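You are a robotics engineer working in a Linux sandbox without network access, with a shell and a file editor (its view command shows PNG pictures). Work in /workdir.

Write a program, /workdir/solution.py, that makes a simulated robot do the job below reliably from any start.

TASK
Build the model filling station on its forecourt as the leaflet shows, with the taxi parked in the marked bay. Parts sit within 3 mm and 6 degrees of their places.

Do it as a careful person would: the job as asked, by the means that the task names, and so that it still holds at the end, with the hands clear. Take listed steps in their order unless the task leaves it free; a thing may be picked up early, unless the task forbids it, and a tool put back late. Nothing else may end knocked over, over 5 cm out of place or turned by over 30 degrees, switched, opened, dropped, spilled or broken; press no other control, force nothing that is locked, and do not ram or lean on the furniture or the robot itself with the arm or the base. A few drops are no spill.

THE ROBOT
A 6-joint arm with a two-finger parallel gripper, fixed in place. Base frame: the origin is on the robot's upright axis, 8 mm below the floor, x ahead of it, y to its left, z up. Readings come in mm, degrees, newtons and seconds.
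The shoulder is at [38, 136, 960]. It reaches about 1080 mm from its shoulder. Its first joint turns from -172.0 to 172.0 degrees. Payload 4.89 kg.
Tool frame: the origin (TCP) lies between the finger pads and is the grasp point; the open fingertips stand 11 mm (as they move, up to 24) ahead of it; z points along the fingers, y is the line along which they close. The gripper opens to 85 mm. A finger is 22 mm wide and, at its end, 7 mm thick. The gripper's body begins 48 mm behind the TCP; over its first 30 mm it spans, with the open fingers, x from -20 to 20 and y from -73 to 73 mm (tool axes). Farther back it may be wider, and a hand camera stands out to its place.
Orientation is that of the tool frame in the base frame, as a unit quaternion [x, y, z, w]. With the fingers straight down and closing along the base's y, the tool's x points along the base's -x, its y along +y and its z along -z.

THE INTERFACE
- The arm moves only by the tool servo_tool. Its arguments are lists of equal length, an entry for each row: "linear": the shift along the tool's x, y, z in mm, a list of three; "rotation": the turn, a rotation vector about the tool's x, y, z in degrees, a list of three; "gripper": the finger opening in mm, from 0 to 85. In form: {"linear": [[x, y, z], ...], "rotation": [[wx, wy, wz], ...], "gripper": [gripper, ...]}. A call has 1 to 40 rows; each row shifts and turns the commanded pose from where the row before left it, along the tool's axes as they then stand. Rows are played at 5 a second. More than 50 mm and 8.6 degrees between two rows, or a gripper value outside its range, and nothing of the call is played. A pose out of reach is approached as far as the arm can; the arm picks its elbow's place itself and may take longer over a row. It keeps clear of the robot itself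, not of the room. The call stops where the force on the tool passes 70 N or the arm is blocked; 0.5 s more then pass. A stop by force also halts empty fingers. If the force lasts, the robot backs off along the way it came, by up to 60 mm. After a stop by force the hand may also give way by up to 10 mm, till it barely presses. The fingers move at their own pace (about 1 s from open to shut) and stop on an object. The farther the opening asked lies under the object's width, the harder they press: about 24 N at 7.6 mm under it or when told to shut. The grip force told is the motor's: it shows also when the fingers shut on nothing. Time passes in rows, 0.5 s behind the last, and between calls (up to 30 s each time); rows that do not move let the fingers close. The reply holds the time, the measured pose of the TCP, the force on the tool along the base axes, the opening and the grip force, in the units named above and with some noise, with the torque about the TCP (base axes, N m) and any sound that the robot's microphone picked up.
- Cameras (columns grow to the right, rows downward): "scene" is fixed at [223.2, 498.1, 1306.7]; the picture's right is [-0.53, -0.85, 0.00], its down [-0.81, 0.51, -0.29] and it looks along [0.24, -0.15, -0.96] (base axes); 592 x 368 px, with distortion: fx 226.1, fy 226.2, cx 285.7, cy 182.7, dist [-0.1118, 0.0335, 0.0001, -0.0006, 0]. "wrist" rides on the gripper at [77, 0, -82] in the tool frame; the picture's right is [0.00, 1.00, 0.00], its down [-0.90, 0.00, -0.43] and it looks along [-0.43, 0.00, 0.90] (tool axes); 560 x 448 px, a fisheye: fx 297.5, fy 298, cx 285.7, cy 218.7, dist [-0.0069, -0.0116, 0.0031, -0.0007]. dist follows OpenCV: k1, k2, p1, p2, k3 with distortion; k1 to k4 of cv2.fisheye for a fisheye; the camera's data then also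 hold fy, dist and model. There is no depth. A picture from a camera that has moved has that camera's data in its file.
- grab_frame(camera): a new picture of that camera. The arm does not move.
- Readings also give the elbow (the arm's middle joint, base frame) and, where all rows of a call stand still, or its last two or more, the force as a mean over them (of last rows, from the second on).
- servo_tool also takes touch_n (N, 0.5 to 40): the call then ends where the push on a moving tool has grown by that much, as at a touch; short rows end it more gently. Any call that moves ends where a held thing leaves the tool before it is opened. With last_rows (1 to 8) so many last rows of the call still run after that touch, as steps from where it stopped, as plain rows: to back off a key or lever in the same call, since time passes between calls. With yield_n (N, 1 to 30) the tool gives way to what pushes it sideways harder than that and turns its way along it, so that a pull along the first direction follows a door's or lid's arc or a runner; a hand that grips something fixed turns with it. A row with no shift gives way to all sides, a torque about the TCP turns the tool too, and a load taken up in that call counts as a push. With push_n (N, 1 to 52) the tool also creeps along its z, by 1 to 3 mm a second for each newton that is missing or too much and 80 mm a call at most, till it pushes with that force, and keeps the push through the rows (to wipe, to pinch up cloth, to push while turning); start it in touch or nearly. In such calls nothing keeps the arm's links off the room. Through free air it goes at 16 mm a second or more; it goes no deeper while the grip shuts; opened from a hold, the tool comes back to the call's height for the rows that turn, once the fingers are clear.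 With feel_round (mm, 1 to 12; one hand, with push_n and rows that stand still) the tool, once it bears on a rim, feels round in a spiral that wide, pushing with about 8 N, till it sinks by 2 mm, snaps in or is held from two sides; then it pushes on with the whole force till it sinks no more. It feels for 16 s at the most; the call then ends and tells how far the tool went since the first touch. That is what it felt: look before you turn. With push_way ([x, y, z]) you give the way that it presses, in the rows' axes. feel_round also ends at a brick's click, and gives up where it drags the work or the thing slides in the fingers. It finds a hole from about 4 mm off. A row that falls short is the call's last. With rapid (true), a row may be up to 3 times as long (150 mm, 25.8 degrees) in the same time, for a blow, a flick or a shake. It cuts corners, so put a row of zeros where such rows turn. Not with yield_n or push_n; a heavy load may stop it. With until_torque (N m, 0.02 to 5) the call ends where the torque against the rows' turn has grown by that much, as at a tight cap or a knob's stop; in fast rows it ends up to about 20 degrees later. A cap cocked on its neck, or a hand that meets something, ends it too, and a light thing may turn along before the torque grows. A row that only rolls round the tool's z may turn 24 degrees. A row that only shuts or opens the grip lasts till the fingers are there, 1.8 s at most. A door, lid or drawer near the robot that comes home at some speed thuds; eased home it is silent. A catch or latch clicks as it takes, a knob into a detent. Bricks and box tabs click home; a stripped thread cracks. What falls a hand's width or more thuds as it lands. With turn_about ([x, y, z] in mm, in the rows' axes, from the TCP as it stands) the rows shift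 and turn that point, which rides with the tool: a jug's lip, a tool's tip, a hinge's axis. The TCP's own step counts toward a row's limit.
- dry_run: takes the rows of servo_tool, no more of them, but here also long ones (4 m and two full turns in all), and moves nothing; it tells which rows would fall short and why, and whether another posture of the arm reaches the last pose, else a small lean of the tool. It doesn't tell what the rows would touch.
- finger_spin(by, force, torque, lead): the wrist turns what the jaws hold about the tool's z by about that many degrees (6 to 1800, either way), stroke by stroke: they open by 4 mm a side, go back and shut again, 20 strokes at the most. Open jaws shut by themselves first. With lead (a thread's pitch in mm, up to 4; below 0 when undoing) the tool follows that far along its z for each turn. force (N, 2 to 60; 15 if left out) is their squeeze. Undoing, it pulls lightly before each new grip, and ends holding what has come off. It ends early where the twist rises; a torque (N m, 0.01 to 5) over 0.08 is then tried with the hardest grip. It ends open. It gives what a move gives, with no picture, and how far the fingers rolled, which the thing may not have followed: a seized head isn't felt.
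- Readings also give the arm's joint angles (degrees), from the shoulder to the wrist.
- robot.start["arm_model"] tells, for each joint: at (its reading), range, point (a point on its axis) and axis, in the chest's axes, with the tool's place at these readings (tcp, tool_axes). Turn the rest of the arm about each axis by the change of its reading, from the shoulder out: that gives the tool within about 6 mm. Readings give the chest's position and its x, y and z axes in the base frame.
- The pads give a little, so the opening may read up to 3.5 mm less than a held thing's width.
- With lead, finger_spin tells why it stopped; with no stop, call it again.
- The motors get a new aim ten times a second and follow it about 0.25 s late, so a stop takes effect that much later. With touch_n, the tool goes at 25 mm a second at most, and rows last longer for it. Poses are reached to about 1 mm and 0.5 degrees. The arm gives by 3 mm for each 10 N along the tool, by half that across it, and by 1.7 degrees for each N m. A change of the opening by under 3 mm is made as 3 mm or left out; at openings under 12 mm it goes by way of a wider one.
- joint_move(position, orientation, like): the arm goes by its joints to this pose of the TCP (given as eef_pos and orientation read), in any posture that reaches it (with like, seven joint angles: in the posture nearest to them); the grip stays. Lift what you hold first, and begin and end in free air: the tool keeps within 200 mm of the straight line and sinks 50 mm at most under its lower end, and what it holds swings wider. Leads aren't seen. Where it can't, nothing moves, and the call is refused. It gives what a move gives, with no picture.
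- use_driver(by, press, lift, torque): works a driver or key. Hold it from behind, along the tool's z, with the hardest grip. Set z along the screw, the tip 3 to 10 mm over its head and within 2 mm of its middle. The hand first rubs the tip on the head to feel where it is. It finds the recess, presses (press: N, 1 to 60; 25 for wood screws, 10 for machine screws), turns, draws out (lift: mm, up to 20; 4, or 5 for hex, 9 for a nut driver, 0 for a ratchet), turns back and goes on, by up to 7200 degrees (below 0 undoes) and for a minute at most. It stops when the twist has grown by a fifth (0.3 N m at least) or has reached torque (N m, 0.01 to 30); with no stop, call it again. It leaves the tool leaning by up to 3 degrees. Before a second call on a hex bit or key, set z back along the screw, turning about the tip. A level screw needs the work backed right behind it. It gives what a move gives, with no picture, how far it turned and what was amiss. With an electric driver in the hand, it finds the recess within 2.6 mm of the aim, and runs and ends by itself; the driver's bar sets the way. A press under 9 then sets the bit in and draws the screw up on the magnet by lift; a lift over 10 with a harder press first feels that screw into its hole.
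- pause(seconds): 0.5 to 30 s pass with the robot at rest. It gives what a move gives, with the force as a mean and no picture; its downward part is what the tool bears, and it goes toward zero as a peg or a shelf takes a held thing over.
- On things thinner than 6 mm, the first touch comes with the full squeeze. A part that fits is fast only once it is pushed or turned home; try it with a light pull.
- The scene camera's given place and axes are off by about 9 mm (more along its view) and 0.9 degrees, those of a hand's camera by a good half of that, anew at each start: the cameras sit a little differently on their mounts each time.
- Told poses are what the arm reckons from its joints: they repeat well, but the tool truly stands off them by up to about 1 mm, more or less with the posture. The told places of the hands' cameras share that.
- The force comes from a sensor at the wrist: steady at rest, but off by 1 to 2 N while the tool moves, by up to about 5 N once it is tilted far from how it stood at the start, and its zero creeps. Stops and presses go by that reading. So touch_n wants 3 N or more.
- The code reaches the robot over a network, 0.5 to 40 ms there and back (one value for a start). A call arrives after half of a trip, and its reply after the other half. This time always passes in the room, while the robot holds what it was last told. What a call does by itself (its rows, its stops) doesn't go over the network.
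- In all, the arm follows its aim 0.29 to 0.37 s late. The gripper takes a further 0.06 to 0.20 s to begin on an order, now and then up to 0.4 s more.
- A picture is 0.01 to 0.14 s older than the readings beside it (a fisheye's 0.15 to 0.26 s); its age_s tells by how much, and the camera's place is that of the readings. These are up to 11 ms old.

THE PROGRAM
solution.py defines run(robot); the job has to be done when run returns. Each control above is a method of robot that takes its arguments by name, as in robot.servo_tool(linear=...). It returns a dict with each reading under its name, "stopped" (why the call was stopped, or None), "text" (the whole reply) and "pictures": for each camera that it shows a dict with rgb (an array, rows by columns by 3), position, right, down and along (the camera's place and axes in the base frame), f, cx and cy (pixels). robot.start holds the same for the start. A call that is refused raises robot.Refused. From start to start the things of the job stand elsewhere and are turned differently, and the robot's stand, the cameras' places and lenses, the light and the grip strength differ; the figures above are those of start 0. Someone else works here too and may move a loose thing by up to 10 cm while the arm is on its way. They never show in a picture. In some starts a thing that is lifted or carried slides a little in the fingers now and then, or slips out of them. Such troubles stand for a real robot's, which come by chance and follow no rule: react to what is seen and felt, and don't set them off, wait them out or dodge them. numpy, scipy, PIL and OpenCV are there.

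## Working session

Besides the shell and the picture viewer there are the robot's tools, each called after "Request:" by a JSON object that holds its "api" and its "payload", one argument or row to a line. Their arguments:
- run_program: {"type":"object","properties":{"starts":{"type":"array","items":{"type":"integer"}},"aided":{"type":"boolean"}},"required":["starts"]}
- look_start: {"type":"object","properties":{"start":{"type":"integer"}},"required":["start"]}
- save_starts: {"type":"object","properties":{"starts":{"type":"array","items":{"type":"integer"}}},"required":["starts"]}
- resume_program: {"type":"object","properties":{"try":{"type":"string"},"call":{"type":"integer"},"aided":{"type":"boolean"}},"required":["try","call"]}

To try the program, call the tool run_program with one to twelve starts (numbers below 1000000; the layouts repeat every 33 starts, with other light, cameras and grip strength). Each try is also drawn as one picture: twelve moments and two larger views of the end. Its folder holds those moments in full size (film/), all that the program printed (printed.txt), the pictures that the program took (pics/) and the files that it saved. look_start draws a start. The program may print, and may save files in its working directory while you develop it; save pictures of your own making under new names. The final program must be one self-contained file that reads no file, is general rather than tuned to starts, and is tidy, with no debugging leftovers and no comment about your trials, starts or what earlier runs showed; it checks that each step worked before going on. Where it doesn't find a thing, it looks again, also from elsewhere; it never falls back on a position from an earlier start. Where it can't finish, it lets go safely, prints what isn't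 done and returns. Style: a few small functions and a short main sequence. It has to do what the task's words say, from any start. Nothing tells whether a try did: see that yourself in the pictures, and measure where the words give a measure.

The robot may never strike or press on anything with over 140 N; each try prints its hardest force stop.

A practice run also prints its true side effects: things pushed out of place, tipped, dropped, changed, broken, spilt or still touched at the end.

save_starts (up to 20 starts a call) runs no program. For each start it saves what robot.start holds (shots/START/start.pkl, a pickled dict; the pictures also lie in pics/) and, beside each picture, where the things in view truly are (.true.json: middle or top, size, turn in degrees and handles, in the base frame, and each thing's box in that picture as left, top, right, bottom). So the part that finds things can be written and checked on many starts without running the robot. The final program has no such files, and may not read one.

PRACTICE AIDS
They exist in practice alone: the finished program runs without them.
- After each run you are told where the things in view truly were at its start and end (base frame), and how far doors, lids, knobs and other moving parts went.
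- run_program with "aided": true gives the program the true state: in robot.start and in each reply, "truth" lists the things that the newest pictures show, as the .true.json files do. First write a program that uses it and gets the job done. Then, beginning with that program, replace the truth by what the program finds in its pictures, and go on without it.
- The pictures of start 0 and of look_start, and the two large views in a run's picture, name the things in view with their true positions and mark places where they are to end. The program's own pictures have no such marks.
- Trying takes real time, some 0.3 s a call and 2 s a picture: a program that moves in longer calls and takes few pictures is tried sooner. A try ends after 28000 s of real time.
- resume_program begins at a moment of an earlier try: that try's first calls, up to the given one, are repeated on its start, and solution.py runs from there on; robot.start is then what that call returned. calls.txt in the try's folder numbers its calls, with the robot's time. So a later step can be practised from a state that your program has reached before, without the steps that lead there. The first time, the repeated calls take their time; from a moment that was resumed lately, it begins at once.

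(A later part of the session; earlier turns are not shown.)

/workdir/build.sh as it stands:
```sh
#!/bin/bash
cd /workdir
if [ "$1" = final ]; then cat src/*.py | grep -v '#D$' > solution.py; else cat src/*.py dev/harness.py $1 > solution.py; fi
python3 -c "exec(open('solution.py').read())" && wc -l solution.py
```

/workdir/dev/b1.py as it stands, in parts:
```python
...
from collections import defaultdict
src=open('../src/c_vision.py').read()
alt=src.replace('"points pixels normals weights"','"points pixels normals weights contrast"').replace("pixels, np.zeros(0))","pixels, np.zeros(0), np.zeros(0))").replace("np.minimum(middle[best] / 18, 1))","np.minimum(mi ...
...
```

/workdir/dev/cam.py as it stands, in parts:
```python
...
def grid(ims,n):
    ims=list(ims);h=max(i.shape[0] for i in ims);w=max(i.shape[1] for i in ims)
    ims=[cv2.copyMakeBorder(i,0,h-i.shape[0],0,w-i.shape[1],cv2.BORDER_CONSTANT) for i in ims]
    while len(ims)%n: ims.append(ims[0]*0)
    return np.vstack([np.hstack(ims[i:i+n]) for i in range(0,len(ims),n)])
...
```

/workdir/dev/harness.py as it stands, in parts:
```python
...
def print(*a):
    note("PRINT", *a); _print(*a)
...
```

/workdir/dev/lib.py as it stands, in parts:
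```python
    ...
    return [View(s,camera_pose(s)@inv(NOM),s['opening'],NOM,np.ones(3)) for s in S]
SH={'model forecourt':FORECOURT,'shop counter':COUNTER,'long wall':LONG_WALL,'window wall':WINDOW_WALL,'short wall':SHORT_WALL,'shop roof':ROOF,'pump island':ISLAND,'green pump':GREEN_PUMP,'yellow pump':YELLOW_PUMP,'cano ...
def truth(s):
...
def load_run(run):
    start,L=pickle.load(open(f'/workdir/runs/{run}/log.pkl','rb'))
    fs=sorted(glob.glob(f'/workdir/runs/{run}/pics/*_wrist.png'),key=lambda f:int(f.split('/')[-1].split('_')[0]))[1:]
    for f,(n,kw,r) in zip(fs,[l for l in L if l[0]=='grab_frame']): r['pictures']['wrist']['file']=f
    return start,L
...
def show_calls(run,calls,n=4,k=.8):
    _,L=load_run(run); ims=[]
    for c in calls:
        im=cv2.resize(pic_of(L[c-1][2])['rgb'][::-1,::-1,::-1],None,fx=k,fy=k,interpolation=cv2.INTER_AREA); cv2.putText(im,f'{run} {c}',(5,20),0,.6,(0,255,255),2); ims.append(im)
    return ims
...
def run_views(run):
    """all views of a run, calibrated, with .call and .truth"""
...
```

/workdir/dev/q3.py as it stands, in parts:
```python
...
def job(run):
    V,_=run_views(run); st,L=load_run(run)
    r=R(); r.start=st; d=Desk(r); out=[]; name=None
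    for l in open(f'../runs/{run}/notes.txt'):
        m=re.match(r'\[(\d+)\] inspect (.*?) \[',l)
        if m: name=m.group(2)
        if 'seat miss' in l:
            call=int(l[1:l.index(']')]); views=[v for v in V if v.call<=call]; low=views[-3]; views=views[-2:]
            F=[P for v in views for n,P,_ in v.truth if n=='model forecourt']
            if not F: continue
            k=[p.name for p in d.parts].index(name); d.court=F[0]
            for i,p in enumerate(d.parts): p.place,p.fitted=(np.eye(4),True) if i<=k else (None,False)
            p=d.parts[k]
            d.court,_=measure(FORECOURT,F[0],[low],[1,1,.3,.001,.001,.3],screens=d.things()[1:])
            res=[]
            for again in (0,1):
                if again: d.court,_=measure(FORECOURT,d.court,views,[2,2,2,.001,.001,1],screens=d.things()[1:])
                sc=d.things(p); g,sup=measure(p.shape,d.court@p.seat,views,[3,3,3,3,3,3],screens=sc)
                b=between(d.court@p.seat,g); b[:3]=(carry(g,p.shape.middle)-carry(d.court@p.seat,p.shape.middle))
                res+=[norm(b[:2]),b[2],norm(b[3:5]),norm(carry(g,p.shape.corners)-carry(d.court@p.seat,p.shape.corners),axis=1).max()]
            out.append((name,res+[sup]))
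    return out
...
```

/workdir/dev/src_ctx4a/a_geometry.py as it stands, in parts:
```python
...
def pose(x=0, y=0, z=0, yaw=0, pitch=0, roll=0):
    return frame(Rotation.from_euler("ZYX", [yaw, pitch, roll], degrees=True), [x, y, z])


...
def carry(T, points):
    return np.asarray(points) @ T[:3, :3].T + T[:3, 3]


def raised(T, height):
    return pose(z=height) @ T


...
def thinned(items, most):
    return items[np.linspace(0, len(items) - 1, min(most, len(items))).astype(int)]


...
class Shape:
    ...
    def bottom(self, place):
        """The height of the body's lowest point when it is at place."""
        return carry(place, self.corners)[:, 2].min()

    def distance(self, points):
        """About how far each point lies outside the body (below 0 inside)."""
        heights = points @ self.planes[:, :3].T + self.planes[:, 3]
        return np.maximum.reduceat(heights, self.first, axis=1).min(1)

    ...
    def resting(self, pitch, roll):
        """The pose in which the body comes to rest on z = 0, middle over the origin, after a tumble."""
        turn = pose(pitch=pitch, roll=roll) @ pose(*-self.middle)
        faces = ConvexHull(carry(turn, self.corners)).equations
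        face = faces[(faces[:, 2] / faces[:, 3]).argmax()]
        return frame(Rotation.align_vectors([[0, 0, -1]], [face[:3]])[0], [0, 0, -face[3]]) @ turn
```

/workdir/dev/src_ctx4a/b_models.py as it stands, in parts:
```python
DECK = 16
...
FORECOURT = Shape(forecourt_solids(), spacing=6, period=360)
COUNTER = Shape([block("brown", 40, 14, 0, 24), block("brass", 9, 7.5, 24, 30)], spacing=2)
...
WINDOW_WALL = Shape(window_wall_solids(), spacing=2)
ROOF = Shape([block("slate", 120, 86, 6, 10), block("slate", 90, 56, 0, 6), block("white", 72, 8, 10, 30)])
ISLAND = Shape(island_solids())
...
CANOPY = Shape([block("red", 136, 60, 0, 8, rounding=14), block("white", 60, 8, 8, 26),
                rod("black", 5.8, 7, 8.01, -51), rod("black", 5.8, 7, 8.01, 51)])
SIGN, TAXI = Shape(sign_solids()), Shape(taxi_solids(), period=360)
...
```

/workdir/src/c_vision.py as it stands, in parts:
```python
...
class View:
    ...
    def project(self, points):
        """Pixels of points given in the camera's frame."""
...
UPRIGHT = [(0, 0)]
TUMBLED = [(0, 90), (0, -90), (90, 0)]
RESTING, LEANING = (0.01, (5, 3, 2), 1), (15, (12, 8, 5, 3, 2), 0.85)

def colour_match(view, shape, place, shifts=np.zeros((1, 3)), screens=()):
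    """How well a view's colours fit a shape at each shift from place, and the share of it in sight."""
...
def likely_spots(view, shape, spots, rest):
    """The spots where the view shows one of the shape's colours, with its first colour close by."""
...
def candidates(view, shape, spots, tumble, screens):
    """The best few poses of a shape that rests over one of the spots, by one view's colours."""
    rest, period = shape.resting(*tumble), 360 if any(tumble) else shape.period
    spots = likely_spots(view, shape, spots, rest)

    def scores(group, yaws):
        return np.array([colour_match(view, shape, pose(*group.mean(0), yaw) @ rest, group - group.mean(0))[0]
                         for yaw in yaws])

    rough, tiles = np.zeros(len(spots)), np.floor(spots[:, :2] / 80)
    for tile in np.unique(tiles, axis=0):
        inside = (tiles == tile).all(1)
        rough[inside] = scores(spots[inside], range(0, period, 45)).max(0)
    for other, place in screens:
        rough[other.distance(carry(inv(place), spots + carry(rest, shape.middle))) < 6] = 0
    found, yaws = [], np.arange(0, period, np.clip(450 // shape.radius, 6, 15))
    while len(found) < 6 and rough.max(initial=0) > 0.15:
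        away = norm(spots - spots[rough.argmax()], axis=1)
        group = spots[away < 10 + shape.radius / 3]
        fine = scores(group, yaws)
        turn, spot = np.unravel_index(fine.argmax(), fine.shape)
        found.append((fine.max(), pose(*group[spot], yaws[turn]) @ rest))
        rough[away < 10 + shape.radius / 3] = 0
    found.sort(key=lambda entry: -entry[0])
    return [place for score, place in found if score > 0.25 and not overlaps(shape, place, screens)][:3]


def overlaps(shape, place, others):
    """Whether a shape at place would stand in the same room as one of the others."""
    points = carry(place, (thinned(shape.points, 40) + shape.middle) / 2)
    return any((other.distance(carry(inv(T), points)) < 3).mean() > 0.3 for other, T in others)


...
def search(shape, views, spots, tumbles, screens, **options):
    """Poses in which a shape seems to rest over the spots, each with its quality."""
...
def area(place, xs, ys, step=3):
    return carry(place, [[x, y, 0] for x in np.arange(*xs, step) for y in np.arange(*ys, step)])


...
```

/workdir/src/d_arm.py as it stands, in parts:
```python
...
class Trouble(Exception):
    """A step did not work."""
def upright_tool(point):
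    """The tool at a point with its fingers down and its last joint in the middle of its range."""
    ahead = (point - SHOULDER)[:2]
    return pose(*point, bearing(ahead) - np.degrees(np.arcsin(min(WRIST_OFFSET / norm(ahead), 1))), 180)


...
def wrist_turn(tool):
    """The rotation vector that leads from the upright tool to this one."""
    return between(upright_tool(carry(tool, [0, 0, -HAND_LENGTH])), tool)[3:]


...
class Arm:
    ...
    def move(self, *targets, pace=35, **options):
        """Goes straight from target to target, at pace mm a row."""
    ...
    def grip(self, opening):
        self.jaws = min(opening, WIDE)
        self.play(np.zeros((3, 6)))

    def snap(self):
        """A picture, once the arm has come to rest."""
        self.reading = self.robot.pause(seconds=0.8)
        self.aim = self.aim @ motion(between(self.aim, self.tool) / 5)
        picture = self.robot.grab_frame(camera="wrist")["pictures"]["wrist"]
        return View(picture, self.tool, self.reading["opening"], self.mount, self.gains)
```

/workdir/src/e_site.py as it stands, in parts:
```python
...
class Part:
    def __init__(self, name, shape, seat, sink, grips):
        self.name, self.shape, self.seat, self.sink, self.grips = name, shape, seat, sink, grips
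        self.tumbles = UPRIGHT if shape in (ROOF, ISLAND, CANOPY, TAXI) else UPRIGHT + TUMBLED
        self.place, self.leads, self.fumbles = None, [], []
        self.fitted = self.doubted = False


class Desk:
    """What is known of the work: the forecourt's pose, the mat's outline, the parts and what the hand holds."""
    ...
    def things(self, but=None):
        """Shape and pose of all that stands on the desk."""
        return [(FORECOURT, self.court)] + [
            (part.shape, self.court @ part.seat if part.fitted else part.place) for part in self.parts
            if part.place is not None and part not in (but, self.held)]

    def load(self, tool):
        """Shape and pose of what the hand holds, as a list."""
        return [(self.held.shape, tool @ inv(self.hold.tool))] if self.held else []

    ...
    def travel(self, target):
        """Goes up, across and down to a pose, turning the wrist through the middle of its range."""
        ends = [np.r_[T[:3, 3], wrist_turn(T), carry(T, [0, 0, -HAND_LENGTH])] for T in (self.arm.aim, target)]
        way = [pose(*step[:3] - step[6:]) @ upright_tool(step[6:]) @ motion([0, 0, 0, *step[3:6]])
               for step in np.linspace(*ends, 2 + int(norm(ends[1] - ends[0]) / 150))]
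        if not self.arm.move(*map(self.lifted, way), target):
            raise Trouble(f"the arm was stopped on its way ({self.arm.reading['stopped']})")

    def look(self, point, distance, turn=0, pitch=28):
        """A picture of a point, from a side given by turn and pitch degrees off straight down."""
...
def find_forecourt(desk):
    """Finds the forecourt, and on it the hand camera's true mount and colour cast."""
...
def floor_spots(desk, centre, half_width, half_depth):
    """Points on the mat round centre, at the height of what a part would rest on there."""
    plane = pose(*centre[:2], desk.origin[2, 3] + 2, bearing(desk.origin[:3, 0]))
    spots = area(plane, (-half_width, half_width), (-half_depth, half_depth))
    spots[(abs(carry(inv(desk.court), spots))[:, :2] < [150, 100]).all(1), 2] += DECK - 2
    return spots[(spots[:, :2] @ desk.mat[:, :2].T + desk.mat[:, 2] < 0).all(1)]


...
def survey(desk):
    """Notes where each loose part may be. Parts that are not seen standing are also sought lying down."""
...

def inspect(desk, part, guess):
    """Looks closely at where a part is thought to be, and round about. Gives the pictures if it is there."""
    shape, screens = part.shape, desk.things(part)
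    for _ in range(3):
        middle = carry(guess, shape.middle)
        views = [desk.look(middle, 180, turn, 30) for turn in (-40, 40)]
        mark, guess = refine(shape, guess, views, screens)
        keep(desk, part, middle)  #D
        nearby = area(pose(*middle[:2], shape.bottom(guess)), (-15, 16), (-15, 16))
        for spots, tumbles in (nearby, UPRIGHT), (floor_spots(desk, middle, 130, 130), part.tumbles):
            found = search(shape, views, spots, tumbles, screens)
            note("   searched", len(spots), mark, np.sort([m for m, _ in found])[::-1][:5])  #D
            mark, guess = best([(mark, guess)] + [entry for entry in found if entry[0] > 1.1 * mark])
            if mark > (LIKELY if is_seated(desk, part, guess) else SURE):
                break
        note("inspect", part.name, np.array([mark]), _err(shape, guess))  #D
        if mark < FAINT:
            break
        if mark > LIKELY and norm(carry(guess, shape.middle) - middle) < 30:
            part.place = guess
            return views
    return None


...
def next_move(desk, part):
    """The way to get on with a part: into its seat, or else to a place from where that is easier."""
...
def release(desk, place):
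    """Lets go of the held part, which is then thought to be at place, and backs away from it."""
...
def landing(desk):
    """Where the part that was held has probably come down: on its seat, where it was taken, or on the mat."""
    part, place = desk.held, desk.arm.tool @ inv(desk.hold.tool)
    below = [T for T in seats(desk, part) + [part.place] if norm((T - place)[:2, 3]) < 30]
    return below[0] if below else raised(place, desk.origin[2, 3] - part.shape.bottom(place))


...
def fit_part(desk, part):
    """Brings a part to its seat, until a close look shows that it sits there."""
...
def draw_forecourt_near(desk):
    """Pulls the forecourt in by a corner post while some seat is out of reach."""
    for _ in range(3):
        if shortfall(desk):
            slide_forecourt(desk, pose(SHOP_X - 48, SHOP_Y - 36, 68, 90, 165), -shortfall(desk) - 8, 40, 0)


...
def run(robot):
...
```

View /workdir/dev/m.png

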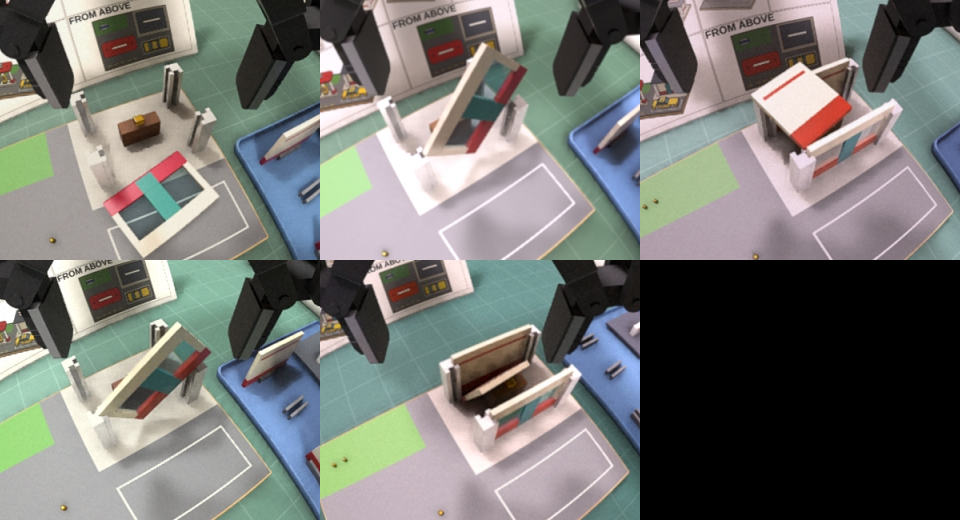

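```bash
cd /workdir/dev && cat > n.sh <<'EOF'
#!/bin/bash
echo == $1; awk -v a=$2 -v b=$3 '{n=substr($1,2,length($1)-2)+0} n>=a && n<=b' ../runs/$1/notes.txt | grep -v "court \[\|settled [012]\|survey\|searched 121" | cut -c1-${4:-135}
EOF
chmod +x n.sh; ./n.sh 015_start133 104 150; ./n.sh 015_start137 235 290 | grep -v probe; ./n.sh 015_start137 64 140 | grep -v "probe\|load\|last"; ./n.sh 015_start110 64 200 | grep "DROP\|inspect\|seat miss\|plan"
```

```text
== 015_start133
[104] DROP window wall low
[106] PRINT window wall: test drop
[112] searched 7569 0.17 [0.11 0.06 0.06 0.06 0.04]
[112] inspect window wall [0.17] err[17.8 16.8 30.5] 0.3 mytilt 19 tilt 90
[118] searched 7569 0.16 [0.17 0.1 0.09 0.08 0.06]
[118] inspect window wall [0.17] err[ 79.8 -32. 44.2] 59.0 mytilt 91 tilt 90
[124] searched 7569 0.02 [0.1 0.06 0.05 0.04 0.04]
[124] inspect window wall [0.1] err[25.8 12.6 22.1] -0.7 mytilt 19 tilt 90
== 015_start137
[235] DROP left short wall high
[237] PRINT left short wall: test drop
[243] searched 7569 0.05 [0.14 0.13 0.13 0.12 0.09]
[243] inspect left short wall [0.14] err[ 58.8 108.5 -71.1] -7.9 mytilt 90 tilt 82
[249] searched 4002 0.13 [0.16 0.15 0.12 0.08 0.08]
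[249] inspect left short wall [0.16] err[ 41.9 12.3 -31.9] -3.5 mytilt 41 tilt 82
[255] searched 6264 0.02 [0.31 0.12 0.11 0.11 0.11]
[255] inspect left short wall [0.31] err[ 62.2 -71.5 -28.1] -89.4 mytilt 7 tilt 82
[288] inspect left short wall [0.65] err[ 0.4 -0. 0.6] -0.1 mytilt 0 tilt 0
[288] plan True 5 [ 0. -0. -32.93] [ -0.01 0.03 -10.62]
== 015_start137
[65] DROP shop counter high
[67] PRINT shop counter: test drop
[73] searched 7482 0.00 [0.5 0.5 0.5 0.5 0.49]
[73] inspect shop counter [0.5] err[0.9 0.5 1. ] 0.4 mytilt 90 tilt 90
[79] inspect shop counter [0.59] err[0.9 0.4 0.6] 0.3 mytilt 90 tilt 90
[79] plan False 30 [-13.07 -28.06 -48.77] [ -6.33 -29.52 -23.61]
[85] gripped 30.70 44.50 [-0.4, -0.1, -1.0] [-0.3 0.18 0.09 0.17 0.2 -0.13]
[88] set down [ 0.87 0.47 0.28 0.05 -0.08 -0.08]
[96] inspect shop counter [0.59] err[ 0.5 -0.2 0.5] 0.4 mytilt 90 tilt 90
[96] plan False 40 [ 21.66 -24.53 80.74] [-16.94 58.35 29.37]
[103] gripped 40.10 43.20 [-0.9, 1.4, 0.6] [-0.02 0.57 -0.05 0.04 0.11 -0. ]
[106] set down [-0.75 0.07 0.09 -0.07 0.06 0.07]
[114] inspect shop counter [0.56] err[ 0.2 0.2 -0.4] 0.6 mytilt 0 tilt 0
[114] plan True 14 [ -0.02 0.01 -43.4 ] [ -0.05 0.01 -103.85]
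[120] gripped 13.90 44.90 [0.2, 0.5, 0.2] [-0.34 -0.31 1.25 -0.07 -0.07 0.08]
[138] inspect shop counter [0.6] err[-0.3 -0.1 -0. ] 0.3 mytilt 0 tilt 0
[138] seat miss [-0.07 0.18 0.3 0. 0. -0.19]
[71] DROP shop counter high
[79] inspect shop counter [0.4] err[ 0. 0.4 -0.1] -0.9 mytilt 90 tilt 90
[85] inspect shop counter [0.49] err[-0.4 0.3 0.5] -0.4 mytilt 90 tilt 90
[85] plan False 40 [ -3.6 -29.85 -13.43] [-7.5 59.75 12.89]
[103] inspect shop counter [0.55] err[-1.6 -0.3 -3.4] 0.3 mytilt 0 tilt 0
[103] plan True 14 [ -0.06 0.05 -70.79] [ 0.03 0.03 -102.57]
[135] inspect shop counter [0.54] err[-0.2 -0. -1.3] -0.3 mytilt 0 tilt 0
[135] seat miss [-0.2 0.44 -0.71 -0. 0. -0.71]
[141] inspect window wall [0.51] err[ 0.1 0.7 -0.4] -0.4 mytilt 0 tilt 0
[141] plan True 5 [ 0. 0. 64.11] [ 0. 0. 76.74]
[152] DROP window wall high
[160] inspect window wall [0.34] err[ 0.1 0.7 -1. ] -14.3 mytilt 90 tilt 90
[160] plan False 5 [ -54.01 -29.41 -113.23] [-47.22 -34.9 -99. ]
[179] inspect window wall [0.29] err[-0.4 -0.2 0.2] -6.1 mytilt 90 tilt 90
[179] plan True 5 [ 25.91 -22.04 96.69] [-32.31 53.83 55.96]
```

```bash
cd /workdir/dev && python3 - <<'EOF'
from lib import *
def crop(run,name,shape,k=-1,which=0,size=230):
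    V,_=run_views(run); N=open(f'../runs/{run}/notes.txt').read().split('\n')
    l=[l for l in N if f'inspect {name}' in l][k]; c=int(l[1:l.index(']')]); out=[]
    for v in [v for v in V if v.call<=c][-2:][which:which+1]:
        P=[P for n,P,_ in v.truth if SH[n] is shape][0]
        px=v.project(carry(inv(v.camera)@P,shape.corners)); m=(px.min(0)+px.max(0))/2; h=(px.max(0)-px.min(0)).max()/2+8
        im=cv2.getRectSubPix(v.picture['rgb'],(int(2*h),int(2*h)),tuple(map(float,m)))
        im=np.ascontiguousarray(cv2.resize(im,(size,size),interpolation=cv2.INTER_CUBIC)[::-1,::-1,::-1]); cv2.putText(im,run[-3:],(3,14),0,.5,(0,0,0),1); out.append(im)
    return out
ims=[]
for a,b in (('014_start99','014_start111'),('014_start109','014_start109')):
    ims+=crop(a,'shop counter',COUNTER)+crop(a,'pole sign',SIGN)+crop(b,'roof',ROOF)+crop(b,'canopy',CANOPY)+crop(b,'window wall',WINDOW_WALL)
cv2.imwrite('m.png',grid(ims,5))
EOF
```

```text
(no output)
```

View /workdir/dev/m.png

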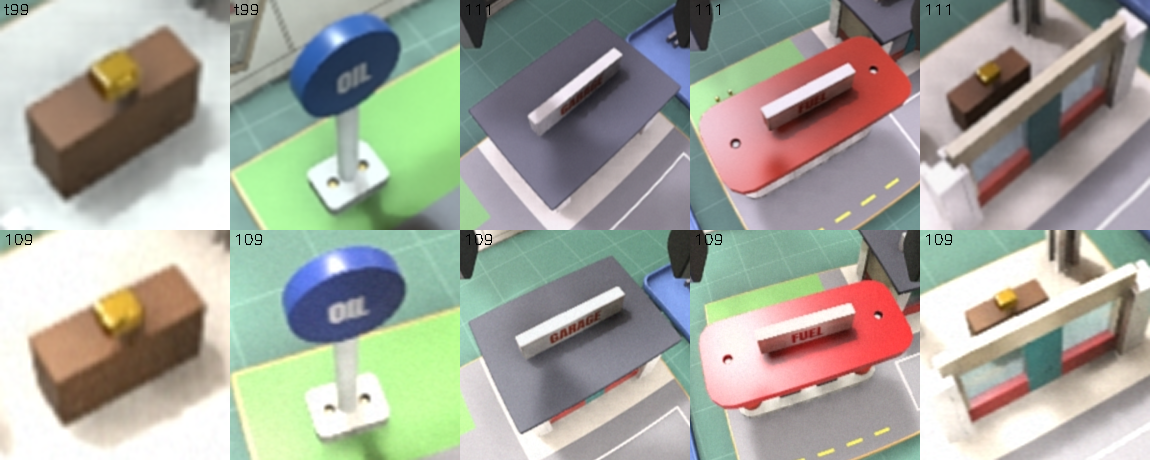

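```bash
cd /workdir/dev && cat > k.py <<'EOF'
from lib import *
class R: pass
def state(run,call):
    V,_=run_views(run); K=pickle.load(open(f'../runs/{run}/kept.pkl','rb')); st,L=load_run(run)
    r=R(); r.start=st; d=Desk(r)
    call,name,middle,d.court,d.origin,d.mat,mount,gains,ps=next(k for k in K if k[0]>=call)
    views=[v for v in V if v.call<=call][-2:]
    for v in views: v.mount,v.gains=mount,gains
    for p,(pl,f) in zip(d.parts,ps): p.place,p.fitted=pl,f
    p=next(p for p in d.parts if p.name==name)
    T=[t for t in L[views[-1].call-1][2]['truth'] if SH.get(t['name']) is p.shape]
    return d,p,views,middle,min(T,key=lambda t:norm(middle-t['centre'])) if T else None
def note(*a): pass
EOF
python3 - <<'EOF'
from k import *
d,p,views,middle,t=state('015_start133',112); print(t)
sc=d.things(p); c=np.array(t['centre'])
sp=floor_spots(d,c,12,12)
for tb in TUMBLED:
    for v in views:
        rest=p.shape.resting(*tb); ls=likely_spots(v,p.shape,sp,rest)
        b=max((colour_match(v,p.shape,pose(*sp.mean(0),y)@rest,sp-sp.mean(0))[0].max(),y) for y in range(0,360,8))
        print(tb,len(sp),len(ls),b,len(candidates(v,p.shape,sp,tb,sc)), FORECOURT.distance(carry(inv(d.court),sp[:1]+carry(rest,p.shape.middle))))
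ims=[]
for v in views:
    m=v.project(carry(inv(v.camera),c)); ims.append(np.ascontiguousarray(cv2.resize(cv2.getRectSubPix(v.picture['rgb'],(170,170),tuple(map(float,m))),(340,340),interpolation=cv2.INTER_CUBIC)[::-1,::-1,::-1]))
cv2.imwrite('m.png',grid(ims,2))
EOF
```

```text
{'name': 'window wall', 'centre': [559.0, 553.0, 765.0], 'size': [89.0, 5.0, 62.0], 'yaw': -35.0, 'tilt': 90, 'foot_top_z': [763.0, 768.0]}
(0, 90) 64 62 (np.float64(0.6700728944622131), 328) 0 [2.76]
(0, 90) 64 63 (np.float64(0.6569948884805368), 328) 0 [2.76]
(0, -90) 64 62 (np.float64(0.6854420500251052), 144) 0 [2.76]
(0, -90) 64 63 (np.float64(0.6521663491962301), 144) 0 [2.76]
(90, 0) 64 49 (np.float64(0.37895434098434033), 344) 1 [44.61]
(90, 0) 64 40 (np.float64(0.3802436124863929), 120) 1 [44.61]
```

View /workdir/dev/m.png

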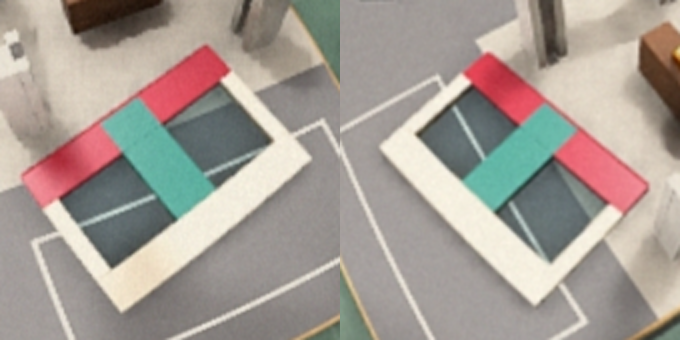

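```bash
cd /workdir && python3 - <<'EOF'
def rep(a,b):
    global s
    assert s.count(a)==1,(s.count(a),a)
    s=s.replace(a,b)
s=open('src/c_vision.py').read()
rep('spots + carry(rest, shape.middle))) < 6] = 0','spots + carry(raised(rest, 4), shape.middle))) < 6] = 0')
rep('points = carry(place, (thinned(shape.points, 40)','points = carry(raised(place, 2), (thinned(shape.points, 40)')
rep('''TUMBLED = [(0, 90), (0, -90), (90, 0)]
''','''TUMBLED = [(0, 90), (90, 0)]
ASKEW = [(25, 0), (50, 0), (0, 30), (0, 60), (0, 90), (0, 120)]
''')
open('src/c_vision.py','w').write(s)
s=open('src/a_geometry.py').read()
rep('''        """The pose in which the body comes to rest on z = 0, middle over the origin, after a tumble."""
        turn = pose(pitch=pitch, roll=roll) @ pose(*-self.middle)
''','''        """The body's pose on z = 0, middle over the origin. After a quarter turn it settles on a side."""
        turn = pose(pitch=pitch, roll=roll) @ pose(*-self.middle)
        if pitch % 90 or roll % 90:
            return raised(turn, -self.bottom(turn))
''')
open('src/a_geometry.py','w').write(s)
EOF
cd dev; cat > q4.py <<'EOF'
from k import *
for run,call in (('015_start133',112),('015_start136',100),('015_start138',110),('015_start137',240),('015_start110',328),('015_start110',158)):
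    d,p,views,middle,t=state(run,call); sc=d.things(p); c=np.array(t['centre'])
    layers=np.vstack([area(pose(*middle[:2],d.origin[2,3]+z),(-45,46),(-45,46),4) for z in range(DECK,90,8)])
    for spots,tb in ((floor_spots(d,middle,130,130),p.tumbles),(layers,ASKEW)):
        t0=time.time(); F=sorted(search(p.shape,views,spots,tb,sc),key=lambda e:-e[0])
        print(run,p.name,t['tilt'],round(time.time()-t0),[(round(float(m),2),round(norm(carry(P,p.shape.middle)-c)),round(np.degrees(np.arccos(min(1,P[2,2]))))) for m,P in F[:5]])
    p.place=F[0][1]
    try: m=next_move(d,p); print('   plan',m.final,m.hold.width,wrist_turn(p.place@m.hold.taking),wrist_turn(m.goal@m.hold.tool))
    except Trouble as e: print('  ',e)
EOF
python3 q4.py
```

```text
015_start133 window wall 90 6 [(0.52, 1, 90), (0.52, 1, 90), (0.52, 1, 90), (0.11, 85, 3), (0.06, 117, 45)]
015_start133 window wall 90 16 [(0.52, 1, 90), (0.52, 1, 90), (0.43, 1, 89), (0.43, 1, 89), (0.43, 1, 89)]
   plan False 62 [-16.55  26.86  61.78] [ 20.18 -57.63  34.96]
015_start136 window wall 47 6 [(0.16, 101, 12), (0.08, 61, 90), (0.06, 59, 90), (0.05, 136, 90), (0.05, 166, 9)]
015_start136 window wall 47 16 [(0.3, 2, 47), (0.3, 2, 47), (0.28, 2, 47), (0.14, 5, 46), (0.13, 13, 51)]
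   plan True 5 [ 4.96  3.6  71.87] [-26.08  41.56  60.46]
015_start138 window wall 39 6 [(0.12, 68, 0), (0.08, 81, 90), (0.07, 83, 90), (0.07, 80, 90), (0.05, 131, 0)]
015_start138 window wall 39 15 [(0.27, 1, 39), (0.27, 1, 39), (0.27, 1, 39), (0.27, 1, 39), (0.2, 2, 36)]
   plan True 5 [-1.16 -0.96 79.1 ] [-23.25  34.56  65.06]
015_start137 left short wall 82 4 [(0.14, 142, 90), (0.13, 175, 70), (0.13, 66, 3), (0.11, 93, 90), (0.09, 65, 152)]
015_start137 left short wall 82 10 [(0.33, 1, 82), (0.25, 1, 82), (0.25, 1, 82), (0.25, 1, 82), (0.25, 1, 82)]
   plan False 55 [  2.01  -0.42 -23.65] [  1.5   -1.7  -96.87]
015_start110 left short wall 29 4 [(0.24, 20, 90), (0.14, 61, 90), (0.13, 89, 90), (0.08, 66, 0), (0.08, 51, 81)]
015_start110 left short wall 29 10 [(0.26, 13, 27), (0.26, 13, 27), (0.22, 14, 27), (0.22, 14, 27), (0.18, 29, 30)]
   plan False 55 [ -1.16   0.17 -17.17] [ 2.06 27.14 -8.82]
015_start110 window wall 90 6 [(0.34, 1, 90), (0.33, 1, 90), (0.23, 97, 0), (0.12, 103, 6), (0.09, 46, 90)]
015_start110 window wall 90 16 [(0.09, 54, 120), (0.07, 35, 30), (0.07, 45, 50), (0.06, 52, 112), (0.06, 53, 119)]
   plan False 62 [ -5.33 -44.96  80.68] [-30.88  54.38  53.48]
```

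```bash
cd /workdir && python3 - <<'EOF'
def rep(a,b):
    global s
    assert s.count(a)==1,(s.count(a),a)
    s=s.replace(a,b)
s=open('src/e_site.py').read()
rep('''        self.tumbles = UPRIGHT if shape in (ROOF, ISLAND, CANOPY, TAXI) else UPRIGHT + TUMBLED
''','''        self.tumbles = UPRIGHT if shape in (ROOF, ISLAND, CANOPY, TAXI) else UPRIGHT + TUMBLED
''')
rep('''def inspect(desk, part, guess):''','''def surroundings(desk, part, guess):
    """Where and how to seek a part: close to a guess, anywhere on the ground about it, or caught on something."""
    middle = carry(guess, part.shape.middle)
    yield area(pose(*middle[:2], part.shape.bottom(guess)), (-15, 16), (-15, 16)), UPRIGHT
    yield floor_spots(desk, middle, 130, 130), part.tumbles
    if part.tumbles != UPRIGHT:
        layers = [pose(*middle[:2], desk.origin[2, 3] + height) for height in range(DECK, 90, 8)]
        yield np.vstack([area(layer, (-45, 46), (-45, 46), 4) for layer in layers]), ASKEW


def inspect(desk, part, guess):''')
rep('''        nearby = area(pose(*middle[:2], shape.bottom(guess)), (-15, 16), (-15, 16))
        for spots, tumbles in (nearby, UPRIGHT), (floor_spots(desk, middle, 130, 130), part.tumbles):
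''','''        for spots, tumbles in surroundings(desk, part, expected):
''')
rep('''        middle = carry(guess, shape.middle)
        views = [desk.look(middle, 180, turn, 30) for turn in (-40, 40)]
''','''        expected, middle = guess, carry(guess, shape.middle)
        views = [desk.look(middle, 180, turn, 30) for turn in (-40, 40)]
''')
open('src/e_site.py','w').write(s)
EOF
cat > dev/x5.py <<'EOF'

NSW = 6
def _run(robot):
    global HOOK
    rng = np.random.default_rng(int(robot.start["pictures"]["scene"]["rgb"].sum()))
    desk, dropped = Desk(robot), set()
    when = {p: rng.choice(["high", "low"]) for p in desk.parts[1:6]}
    def HOOK(desk, where):
        if desk.held not in dropped and when.get(desk.held) == where:
            dropped.add(desk.held); w = desk.hold.width
            T = pose(*rng.normal(0, 1.2, 2)) @ desk.arm.aim; desk.arm.move(raised(T, 4), T, T)
            desk.arm.grip(w + 8); note("DROP", desk.held.name, where)
            release(desk, landing(desk))
            raise Trouble("test drop")
    find_forecourt(desk); survey(desk); draw_forecourt_near(desk)
    try:
        for part in desk.parts[:6]: fit_part(desk, part)
    except Trouble as t: print("FAILED", t)
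    desk.travel(upright_tool(np.array([500, -300, 1100]))); desk.arm.snap()
_print2 = _print
def _print(*a):
    if "test drop" not in a[0]: _print2(*a)
EOF
./build.sh dev/x5.py
```

```text
1288 solution.py
```

Request:
{"api": "run_program", "payload": {
  "starts": [165,166,167,169,170,174],
  "aided": true
}}

```text
start 165: the program ran to its end; ended at 337 s after 176 calls; force stops 0; side effects: none; picture: runs/016_start165/film.png
truly, at the start (base frame, mm): model forecourt middle [590.0, 554.0, 778.0], turned -43.0 degrees; shop counter middle [774.0, 175.0, 763.0], turned 165.0 degrees; long wall middle [739.0, 358.0, 778.0], turned -45.0 degrees; window wall middle [696.0, 315.0, 778.0], turned -45.0 degrees; short wall middle [618.0, 281.0, 778.0], turned -45.0 degrees; short wall middle [660.0, 238.0, 778.0], turned -45.0 degrees; shop roof middle [807.0, 245.0, 762.0], turned -45.0 degrees; pump island middle [309.0, 643.0, 755.0], turned -49.0 degrees; green pump middle [263.0, 562.0, 773.0], turned -33.0 degrees; yellow pump middle [207.0, 619.0, 773.0], turned -53.0 degrees; canopy column middle [211.0, 736.0, 787.0], turned -45.0 degrees; canopy column middle [150.0, 676.0, 787.0], turned -45.0 degrees; forecourt canopy middle [366.0, 704.0, 760.0], turned -42.0 degrees; pole sign middle [439.0, 759.0, 790.0], turned 106.0 degrees; model taxi middle [676.0, 133.0, 765.0], turned -51.0 degrees; blue parts tray middle [274.0, 672.0, 750.0], turned -45.0 degrees
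truly, at the end (base frame, mm): model forecourt middle [613.0, 569.0, 778.0], turned -33.0 degrees; shop counter middle [706.0, 569.0, 775.0], turned 147.0 degrees; long wall middle [739.0, 358.0, 778.0], turned -45.0 degrees; window wall middle [685.0, 502.0, 762.0], turned -75.0 degrees; short wall middle [618.0, 281.0, 778.0], turned -45.0 degrees; short wall middle [660.0, 238.0, 778.0], turned -45.0 degrees; shop roof middle [807.0, 245.0, 762.0], turned -45.0 degrees; canopy column middle [211.0, 736.0, 787.0], turned -45.0 degrees; canopy column middle [150.0, 676.0, 787.0], turned -45.0 degrees; forecourt canopy middle [366.0, 704.0, 760.0], turned -42.0 degrees; pole sign middle [439.0, 759.0, 790.0], turned 106.0 degrees; model taxi middle [676.0, 133.0, 765.0], turned -51.0 degrees
window wall: the fingers missed it
window wall: the fingers met something
window wall: the fingers met something
window wall: the fingers met something
window wall: the fingers met something
FAILED the window wall could not be fitted

start 166: the program ran to its end; ended at 429 s after 208 calls; force stops 0; side effects: none; picture: runs/016_start166/film.png
truly, at the start (base frame, mm): model forecourt middle [549.0, 638.0, 782.0], turned -49.0 degrees; shop counter middle [625.0, 285.0, 767.0], turned 141.0 degrees; long wall middle [661.0, 426.0, 782.0], turned -49.0 degrees; window wall middle [615.0, 387.0, 782.0], turned -49.0 degrees; short wall middle [535.0, 357.0, 782.0], turned -49.0 degrees; short wall middle [574.0, 312.0, 782.0], turned -49.0 degrees; shop roof middle [721.0, 309.0, 766.0], turned -49.0 degrees; pump island middle [259.0, 746.0, 759.0], turned -53.0 degrees; green pump middle [207.0, 668.0, 777.0], turned -37.0 degrees; yellow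 pump middle [155.0, 729.0, 777.0], turned -57.0 degrees; canopy column middle [167.0, 845.0, 791.0], turned -49.0 degrees; canopy column middle [103.0, 789.0, 791.0], turned -49.0 degrees; forecourt canopy middle [320.0, 802.0, 764.0], turned -46.0 degrees; pole sign middle [372.0, 969.0, 794.0], turned 62.0 degrees; model taxi middle [583.0, 207.0, 769.0], turned -55.0 degrees; blue parts tray middle [623.0, 301.0, 754.0], turned -49.0 degrees
truly, at the end (base frame, mm): model forecourt middle [530.0, 621.0, 782.0], turned -50.0 degrees; shop counter middle [620.0, 595.0, 779.0], turned 130.0 degrees; long wall middle [682.0, 626.0, 760.0], turned -39.0 degrees; window wall middle [594.0, 573.0, 794.0], turned -50.0 degrees; short wall middle [535.0, 357.0, 782.0], turned -49.0 degrees; short wall middle [574.0, 312.0, 782.0], turned -49.0 degrees; shop roof middle [721.0, 309.0, 766.0], turned -49.0 degrees; pump island middle [259.0, 746.0, 759.0], turned -53.0 degrees; green pump middle [207.0, 668.0, 777.0], turned -37.0 degrees; yellow pump middle [155.0, 729.0, 777.0], turned -57.0 degrees; canopy column middle [167.0, 845.0, 791.0], turned -49.0 degrees; canopy column middle [103.0, 789.0, 791.0], turned -49.0 degrees; forecourt canopy middle [320.0, 802.0, 764.0], turned -46.0 degrees; pole sign middle [372.0, 969.0, 794.0], turned 62.0 degrees; model taxi middle [583.0, 207.0, 769.0], turned -55.0 degrees; document wallet middle [688.0, -396.0, 722.0], turned -49.0 degrees
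long wall: there is no way to take it
long wall: there is no way to take it
long wall: there is no way to take it
long wall: there is no way to take it
long wall: there is no way to take it
FAILED the long wall could not be fitted

start 167: the program ran to its end; ended at 1087 s after 341 calls; force stops 0; side effects: none; picture: runs/016_start167/film.png
truly, at the start (base frame, mm): model forecourt middle [588.0, 614.0, 769.0], turned -43.0 degrees; shop counter middle [705.0, 250.0, 753.0], turned -32.0 degrees; long wall middle [739.0, 412.0, 769.0], turned -43.0 degrees; window wall middle [698.0, 368.0, 769.0], turned -43.0 degrees; short wall middle [621.0, 329.0, 769.0], turned -43.0 degrees; short wall middle [665.0, 289.0, 769.0], turned -43.0 degrees; shop roof middle [812.0, 302.0, 753.0], turned -43.0 degrees; pump island middle [304.0, 691.0, 746.0], turned -48.0 degrees; green pump middle [260.0, 609.0, 763.0], turned -32.0 degrees; yellow pump middle [202.0, 664.0, 763.0], turned -52.0 degrees; canopy column middle [204.0, 781.0, 778.0], turned -44.0 degrees; canopy column middle [145.0, 720.0, 778.0], turned -44.0 degrees; forecourt canopy middle [455.0, 826.0, 747.0], turned -40.0 degrees; pole sign middle [355.0, 883.0, 781.0], turned -163.0 degrees; model taxi middle [686.0, 185.0, 755.0], turned -49.0 degrees; blue parts tray middle [269.0, 718.0, 741.0], turned -44.0 degrees
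truly, at the end (base frame, mm): model forecourt middle [580.0, 606.0, 769.0], turned -43.0 degrees; short wall middle [621.0, 329.0, 769.0], turned -43.0 degrees; short wall middle [665.0, 289.0, 769.0], turned -43.0 degrees; shop roof middle [812.0, 302.0, 753.0], turned -43.0 degrees; model taxi middle [686.0, 185.0, 755.0], turned -49.0 degrees
window wall: it was not found
window wall: it was not found
window wall: the fingers missed it
window wall: it was not found
window wall: it was not found
FAILED the window wall could not be fitted

start 169: the program ran to its end; ended at 582 s after 303 calls; force stops 0; side effects: none; picture: runs/016_start169/film.png
truly, at the start (base frame, mm): model forecourt middle [638.0, 533.0, 779.0], turned -49.0 degrees; shop counter middle [709.0, 165.0, 763.0], turned 69.0 degrees; long wall middle [757.0, 310.0, 779.0], turned -52.0 degrees; window wall middle [710.0, 274.0, 779.0], turned -52.0 degrees; short wall middle [628.0, 248.0, 779.0], turned -52.0 degrees; short wall middle [665.0, 201.0, 779.0], turned -52.0 degrees; shop roof middle [797.0, 182.0, 763.0], turned -52.0 degrees; pump island middle [343.0, 644.0, 756.0], turned -48.0 degrees; green pump middle [298.0, 562.0, 773.0], turned -32.0 degrees; yellow pump middle [241.0, 618.0, 773.0], turned -52.0 degrees; canopy column middle [243.0, 735.0, 788.0], turned -44.0 degrees; canopy column middle [183.0, 674.0, 788.0], turned -44.0 degrees; forecourt canopy middle [399.0, 705.0, 761.0], turned -41.0 degrees; pole sign middle [435.0, 771.0, 791.0], turned 52.0 degrees; model taxi middle [712.0, 95.0, 765.0], turned 34.0 degrees; blue parts tray middle [713.0, 188.0, 751.0], turned -52.0 degrees
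truly, at the end (base frame, mm): model forecourt middle [638.0, 533.0, 779.0], turned -49.0 degrees; window wall middle [702.0, 485.0, 791.0], turned -49.0 degrees; short wall middle [694.0, 542.0, 791.0], turned -49.0 degrees; shop roof middle [725.0, 504.0, 831.0], turned -49.0 degrees; pump island middle [343.0, 644.0, 756.0], turned -48.0 degrees; green pump middle [298.0, 562.0, 773.0], turned -32.0 degrees; yellow pump middle [241.0, 618.0, 773.0], turned -52.0 degrees; canopy column middle [243.0, 735.0, 788.0], turned -44.0 degrees; canopy column middle [183.0, 674.0, 788.0], turned -44.0 degrees; forecourt canopy middle [399.0, 705.0, 761.0], turned -41.0 degrees; pole sign middle [435.0, 771.0, 791.0], turned 52.0 degrees; model taxi middle [712.0, 95.0, 765.0], turned 34.0 degrees

start 170: the program ran to its end; ended at 431 s after 204 calls; force stops 0; side effects: none; picture: runs/016_start170/film.png
truly, at the start (base frame, mm): model forecourt middle [615.0, 544.0, 784.0], turned -47.0 degrees; shop counter middle [678.0, 197.0, 769.0], turned 35.0 degrees; long wall middle [741.0, 320.0, 784.0], turned -50.0 degrees; window wall middle [695.0, 282.0, 784.0], turned -50.0 degrees; short wall middle [614.0, 254.0, 784.0], turned -50.0 degrees; short wall middle [652.0, 208.0, 784.0], turned -50.0 degrees; shop roof middle [800.0, 202.0, 768.0], turned -50.0 degrees; pump island middle [313.0, 652.0, 761.0], turned -58.0 degrees; green pump middle [255.0, 579.0, 779.0], turned -42.0 degrees; yellow pump middle [207.0, 644.0, 779.0], turned -62.0 degrees; canopy column middle [229.0, 758.0, 793.0], turned -54.0 degrees; canopy column middle [160.0, 708.0, 793.0], turned -54.0 degrees; forecourt canopy middle [435.0, 879.0, 762.0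], turned -78.0 degrees; pole sign middle [500.0, 752.0, 796.0], turned -73.0 degrees; model taxi middle [671.0, 97.0, 771.0], turned -114.0 degrees; blue parts tray middle [282.0, 686.0, 756.0], turned -54.0 degrees
truly, at the end (base frame, mm): model forecourt middle [645.0, 584.0, 784.0], turned -43.0 degrees; shop counter middle [738.0, 568.0, 781.0], turned -43.0 degrees; long wall middle [741.0, 320.0, 784.0], turned -50.0 degrees; window wall middle [582.0, 458.0, 752.0], turned -38.0 degrees; short wall middle [614.0, 254.0, 784.0], turned -50.0 degrees; short wall middle [652.0, 208.0, 784.0], turned -50.0 degrees; shop roof middle [800.0, 203.0, 768.0], turned -50.0 degrees; pump island middle [313.0, 652.0, 761.0], turned -58.0 degrees; green pump middle [255.0, 579.0, 779.0], turned -42.0 degrees; yellow pump middle [207.0, 644.0, 779.0], turned -62.0 degrees; canopy column middle [229.0, 758.0, 793.0], turned -54.0 degrees; canopy column middle [160.0, 708.0, 793.0], turned -54.0 degrees; forecourt canopy middle [435.0, 879.0, 762.0], turned -78.0 degrees; pole sign middle [500.0, 752.0, 796.0], turned -73.0 degrees; model taxi middle [671.0, 97.0, 771.0], turned -114.0 degrees
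window wall: the fingers missed it
window wall: the fingers missed it
window wall: the fingers missed it
window wall: the fingers missed it
window wall: the fingers missed it
FAILED the window wall could not be fitted

start 174: the program ran to its end; ended at 1413 s after 553 calls; force stops 0; side effects: none; picture: runs/016_start174/film.png
truly, at the start (base frame, mm): model forecourt middle [709.0, 471.0, 784.0], turned -44.0 degrees; shop counter middle [766.0, 14.0, 768.0], turned 166.0 degrees; long wall middle [841.0, 258.0, 784.0], turned -50.0 degrees; window wall middle [795.0, 219.0, 784.0], turned -50.0 degrees; short wall middle [714.0, 191.0, 784.0], turned -50.0 degrees; short wall middle [752.0, 145.0, 784.0], turned -50.0 degrees; shop roof middle [900.0, 140.0, 768.0], turned -50.0 degrees; pump island middle [410.0, 574.0, 761.0], turned -53.0 degrees; green pump middle [358.0, 496.0, 778.0], turned -37.0 degrees; yellow pump middle [306.0, 557.0, 778.0], turned -57.0 degrees; canopy column middle [318.0, 673.0, 793.0], turned -49.0 degrees; canopy column middle [253.0, 618.0, 793.0], turned -49.0 degrees; forecourt canopy middle [557.0, 705.0, 762.0], turned -32.0 degrees; pole sign middle [451.0, 657.0, 800.0], turned 150.0 degrees; model taxi middle [704.0, 86.0, 770.0], turned -51.0 degrees; blue parts tray middle [801.0, 134.0, 756.0], turned -50.0 degrees
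truly, at the end (base frame, mm): model forecourt middle [696.0, 457.0, 784.0], turned -45.0 degrees; long wall middle [862.0, 458.0, 762.0], turned -45.0 degrees; shop roof middle [900.0, 140.0, 768.0], turned -50.0 degrees; pump island middle [410.0, 574.0, 761.0], turned -53.0 degrees; green pump middle [358.0, 496.0, 778.0], turned -37.0 degrees; yellow pump middle [306.0, 557.0, 778.0], turned -57.0 degrees; canopy column middle [318.0, 673.0, 793.0], turned -49.0 degrees; canopy column middle [253.0, 618.0, 793.0], turned -49.0 degrees; forecourt canopy middle [557.0, 705.0, 762.0], turned -32.0 degrees; pole sign middle [451.0, 657.0, 800.0], turned 150.0 degrees; model taxi middle [704.0, 86.0, 770.0], turned -51.0 degrees
window wall: the fingers missed it
right short wall: the fingers missed it
right short wall: the fingers missed it
right short wall: the fingers missed it
right short wall: it seems to have been moved
right short wall: the fingers missed it
right short wall: the fingers met something
FAILED the right short wall could not be fitted
```

```bash
cd /workdir/dev && for s in 165 170 174; do ./n.sh 016_start$s 90 $([ $s = 174 ] && echo 260 || echo 150) 125 | grep "==\|DROP\|inspect\|gripped\|plan\|PRINT"; done; python3 - <<'EOF'
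from lib import *
ims=[]
for s in (165,166,167,170,174):
    run=f'016_start{s}'; N=open(f'../runs/{run}/notes.txt').read().split('\n')
    i=next(i for i,l in enumerate(N) if 'FAILED' in l); d=[l for l in N[:i] if 'DROP' in l][-1]; c0=int(d[1:d.index(']')])
    _,L=load_run(run); c=[i+1 for i,l in enumerate(L) if l[0]=='grab_frame' and i>c0]
    ims+=[im[40:330,60:420] for im in show_calls(run,c[:1],k=.8)]
cv2.imwrite('m.png',grid(ims,3))
EOF
```

```text
== 016_start165
[99] DROP window wall low
[101] PRINT window wall: test drop
[107] inspect window wall [0.48] err[ 0.2 -0.4 -0.6] -0.4 mytilt 90 tilt 90
[113] inspect window wall [0.5] err[-0. -0.5 -0.2] -0.3 mytilt 90 tilt 90
[113] plan False 62 [ 16.88 26.73 -63.01] [-13.01 -58.98 -22.57]
[119] gripped 0.00 20.50 [-0.9, -0.6, 1.1] [-0.28 0.77 -0.87 0.03 -0.02 -0.24]
[121] PRINT window wall: the fingers missed it
[127] inspect window wall [0.44] err[ 0.7 -0.2 -0.6] -0.3 mytilt 90 tilt 90
[127] plan False 62 [-25.58 22.25 95.47] [ 30.02 -54.67 51.94]
[137] PRINT window wall: the fingers met something
[143] inspect window wall [0.46] err[-0.2 -0.2 -0.1] -0.2 mytilt 90 tilt 90
[143] plan False 62 [-25.34 22.41 94.57] [ 30.02 -54.67 51.94]
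[149] PRINT window wall: the fingers met something
== 016_start170
[96] inspect shop counter [0.53] err[-0.1 -0.3 -1. ] 0.5 mytilt 0 tilt 0
[102] inspect window wall [0.55] err[-0.2 -0.2 0.4] -0.0 mytilt 0 tilt 0
[102] plan True 5 [ 0. 0. 62.86] [-0.02 0.08 75.61]
[108] gripped 4.80 30.50 [-1.0, -0.4, 0.4] [-0.11 0.49 1.52 -0.36 0.04 0.02]
[114] DROP window wall high
[116] PRINT window wall: test drop
[122] inspect window wall [0.13] err[ 7.6 2.9 -4.9] -5.7 mytilt 90 tilt 73
[128] inspect window wall [0.43] err[-0. -0.3 1. ] 0.3 mytilt 72 tilt 73
[128] plan False 62 [-31.29 17.36 55.48] [ 10.99 -59.16 19.19]
[134] gripped 0.00 18.70 [-1.8, -1.0, 2.5] [ 1.01 0.84 -5.22 -0.36 0.03 -0.28]
[136] PRINT window wall: the fingers missed it
[142] inspect window wall [0.52] err[0.1 0.1 0.1] 0.4 mytilt 90 tilt 90
[142] plan False 62 [-17.13 26.63 63.94] [ 11.16 -59.22 19.45]
[149] gripped 0.00 26.70 [-0.9, -1.8, 4.7] [ 0.1 -0.3 -0.53 -0.23 0.17 0.38]
== 016_start174
[94] inspect window wall [0.53] err[-0.4 0.5 0.1] -0.1 mytilt 0 tilt 0
[94] plan True 5 [ 0. 0. 56.65] [ 0. 0. 65.81]
[100] gripped 4.80 31.50 [-0.2, 0.6, 0.4] [-0.18 0.47 1.34 0.25 0.01 0.05]
[110] DROP window wall low
[112] PRINT window wall: test drop
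[118] inspect window wall [0.47] err[-0.4 0.1 0.2] 0.0 mytilt 90 tilt 90
[124] inspect window wall [0.46] err[-0.5 0.1 1.1] 0.1 mytilt 90 tilt 90
[124] plan False 62 [ 27.89 -20.69 104.09] [-23.07 56.96 40.06]
[130] gripped 25.70 1.60 [0.4, 0.3, 2.9] [-4.41 2. -7.92 0.13 0.02 0.09]
[132] PRINT window wall: the fingers missed it
[138] inspect window wall [0.39] err[-0.5 0.1 0.8] 0.1 mytilt 90 tilt 90
[138] plan False 62 [ 25.32 -22.42 94.5 ] [-23.07 56.96 40.06]
[145] gripped 61.90 33.10 [-0.2, -1.1, 0.4] [-0.03 0.34 0.27 0.17 -0.07 0.07]
[156] inspect window wall [0.56] err[-0.1 -0.2 0.6] 53.7 mytilt 90 tilt 90
[156] plan True 5 [ 5.84 29.62 -22. ] [ 42.48 -49.22 73.47]
[162] gripped 4.80 32.20 [0.6, -0.2, 1.1] [ 0.08 0.41 0.38 -0.02 0.24 0.25]
[184] inspect window wall [0.43] err[-0.5 0.6 -0.6] 0.3 mytilt 0 tilt 0
[190] inspect long wall [0.72] err[-0.2 -0.2 0.2] -0.2 mytilt 0 tilt 0
[190] plan True 5 [ 0. 0. 59.14] [-0. 0. 67.56]
[197] gripped 4.80 31.20 [-0.3, 0.0, 1.0] [-0.3 -0.54 1.32 -0.21 0.1 0.33]
[203] DROP long wall high
[205] PRINT long wall: test drop
[211] inspect long wall [0.33] err[-56.6 16.6 35.4] -77.6 mytilt 39 tilt 142
[217] inspect long wall [0.33] err[-57.8 47.4 23. ] -66.1 mytilt 28 tilt 142
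[223] inspect long wall [0.2] err[-39.7 52.5 -4.8] -81.1 mytilt 40 tilt 142
[256] inspect long wall [0.27] err[-116.7 -284.4 -17.5] 20.9 mytilt 0 tilt 142
```

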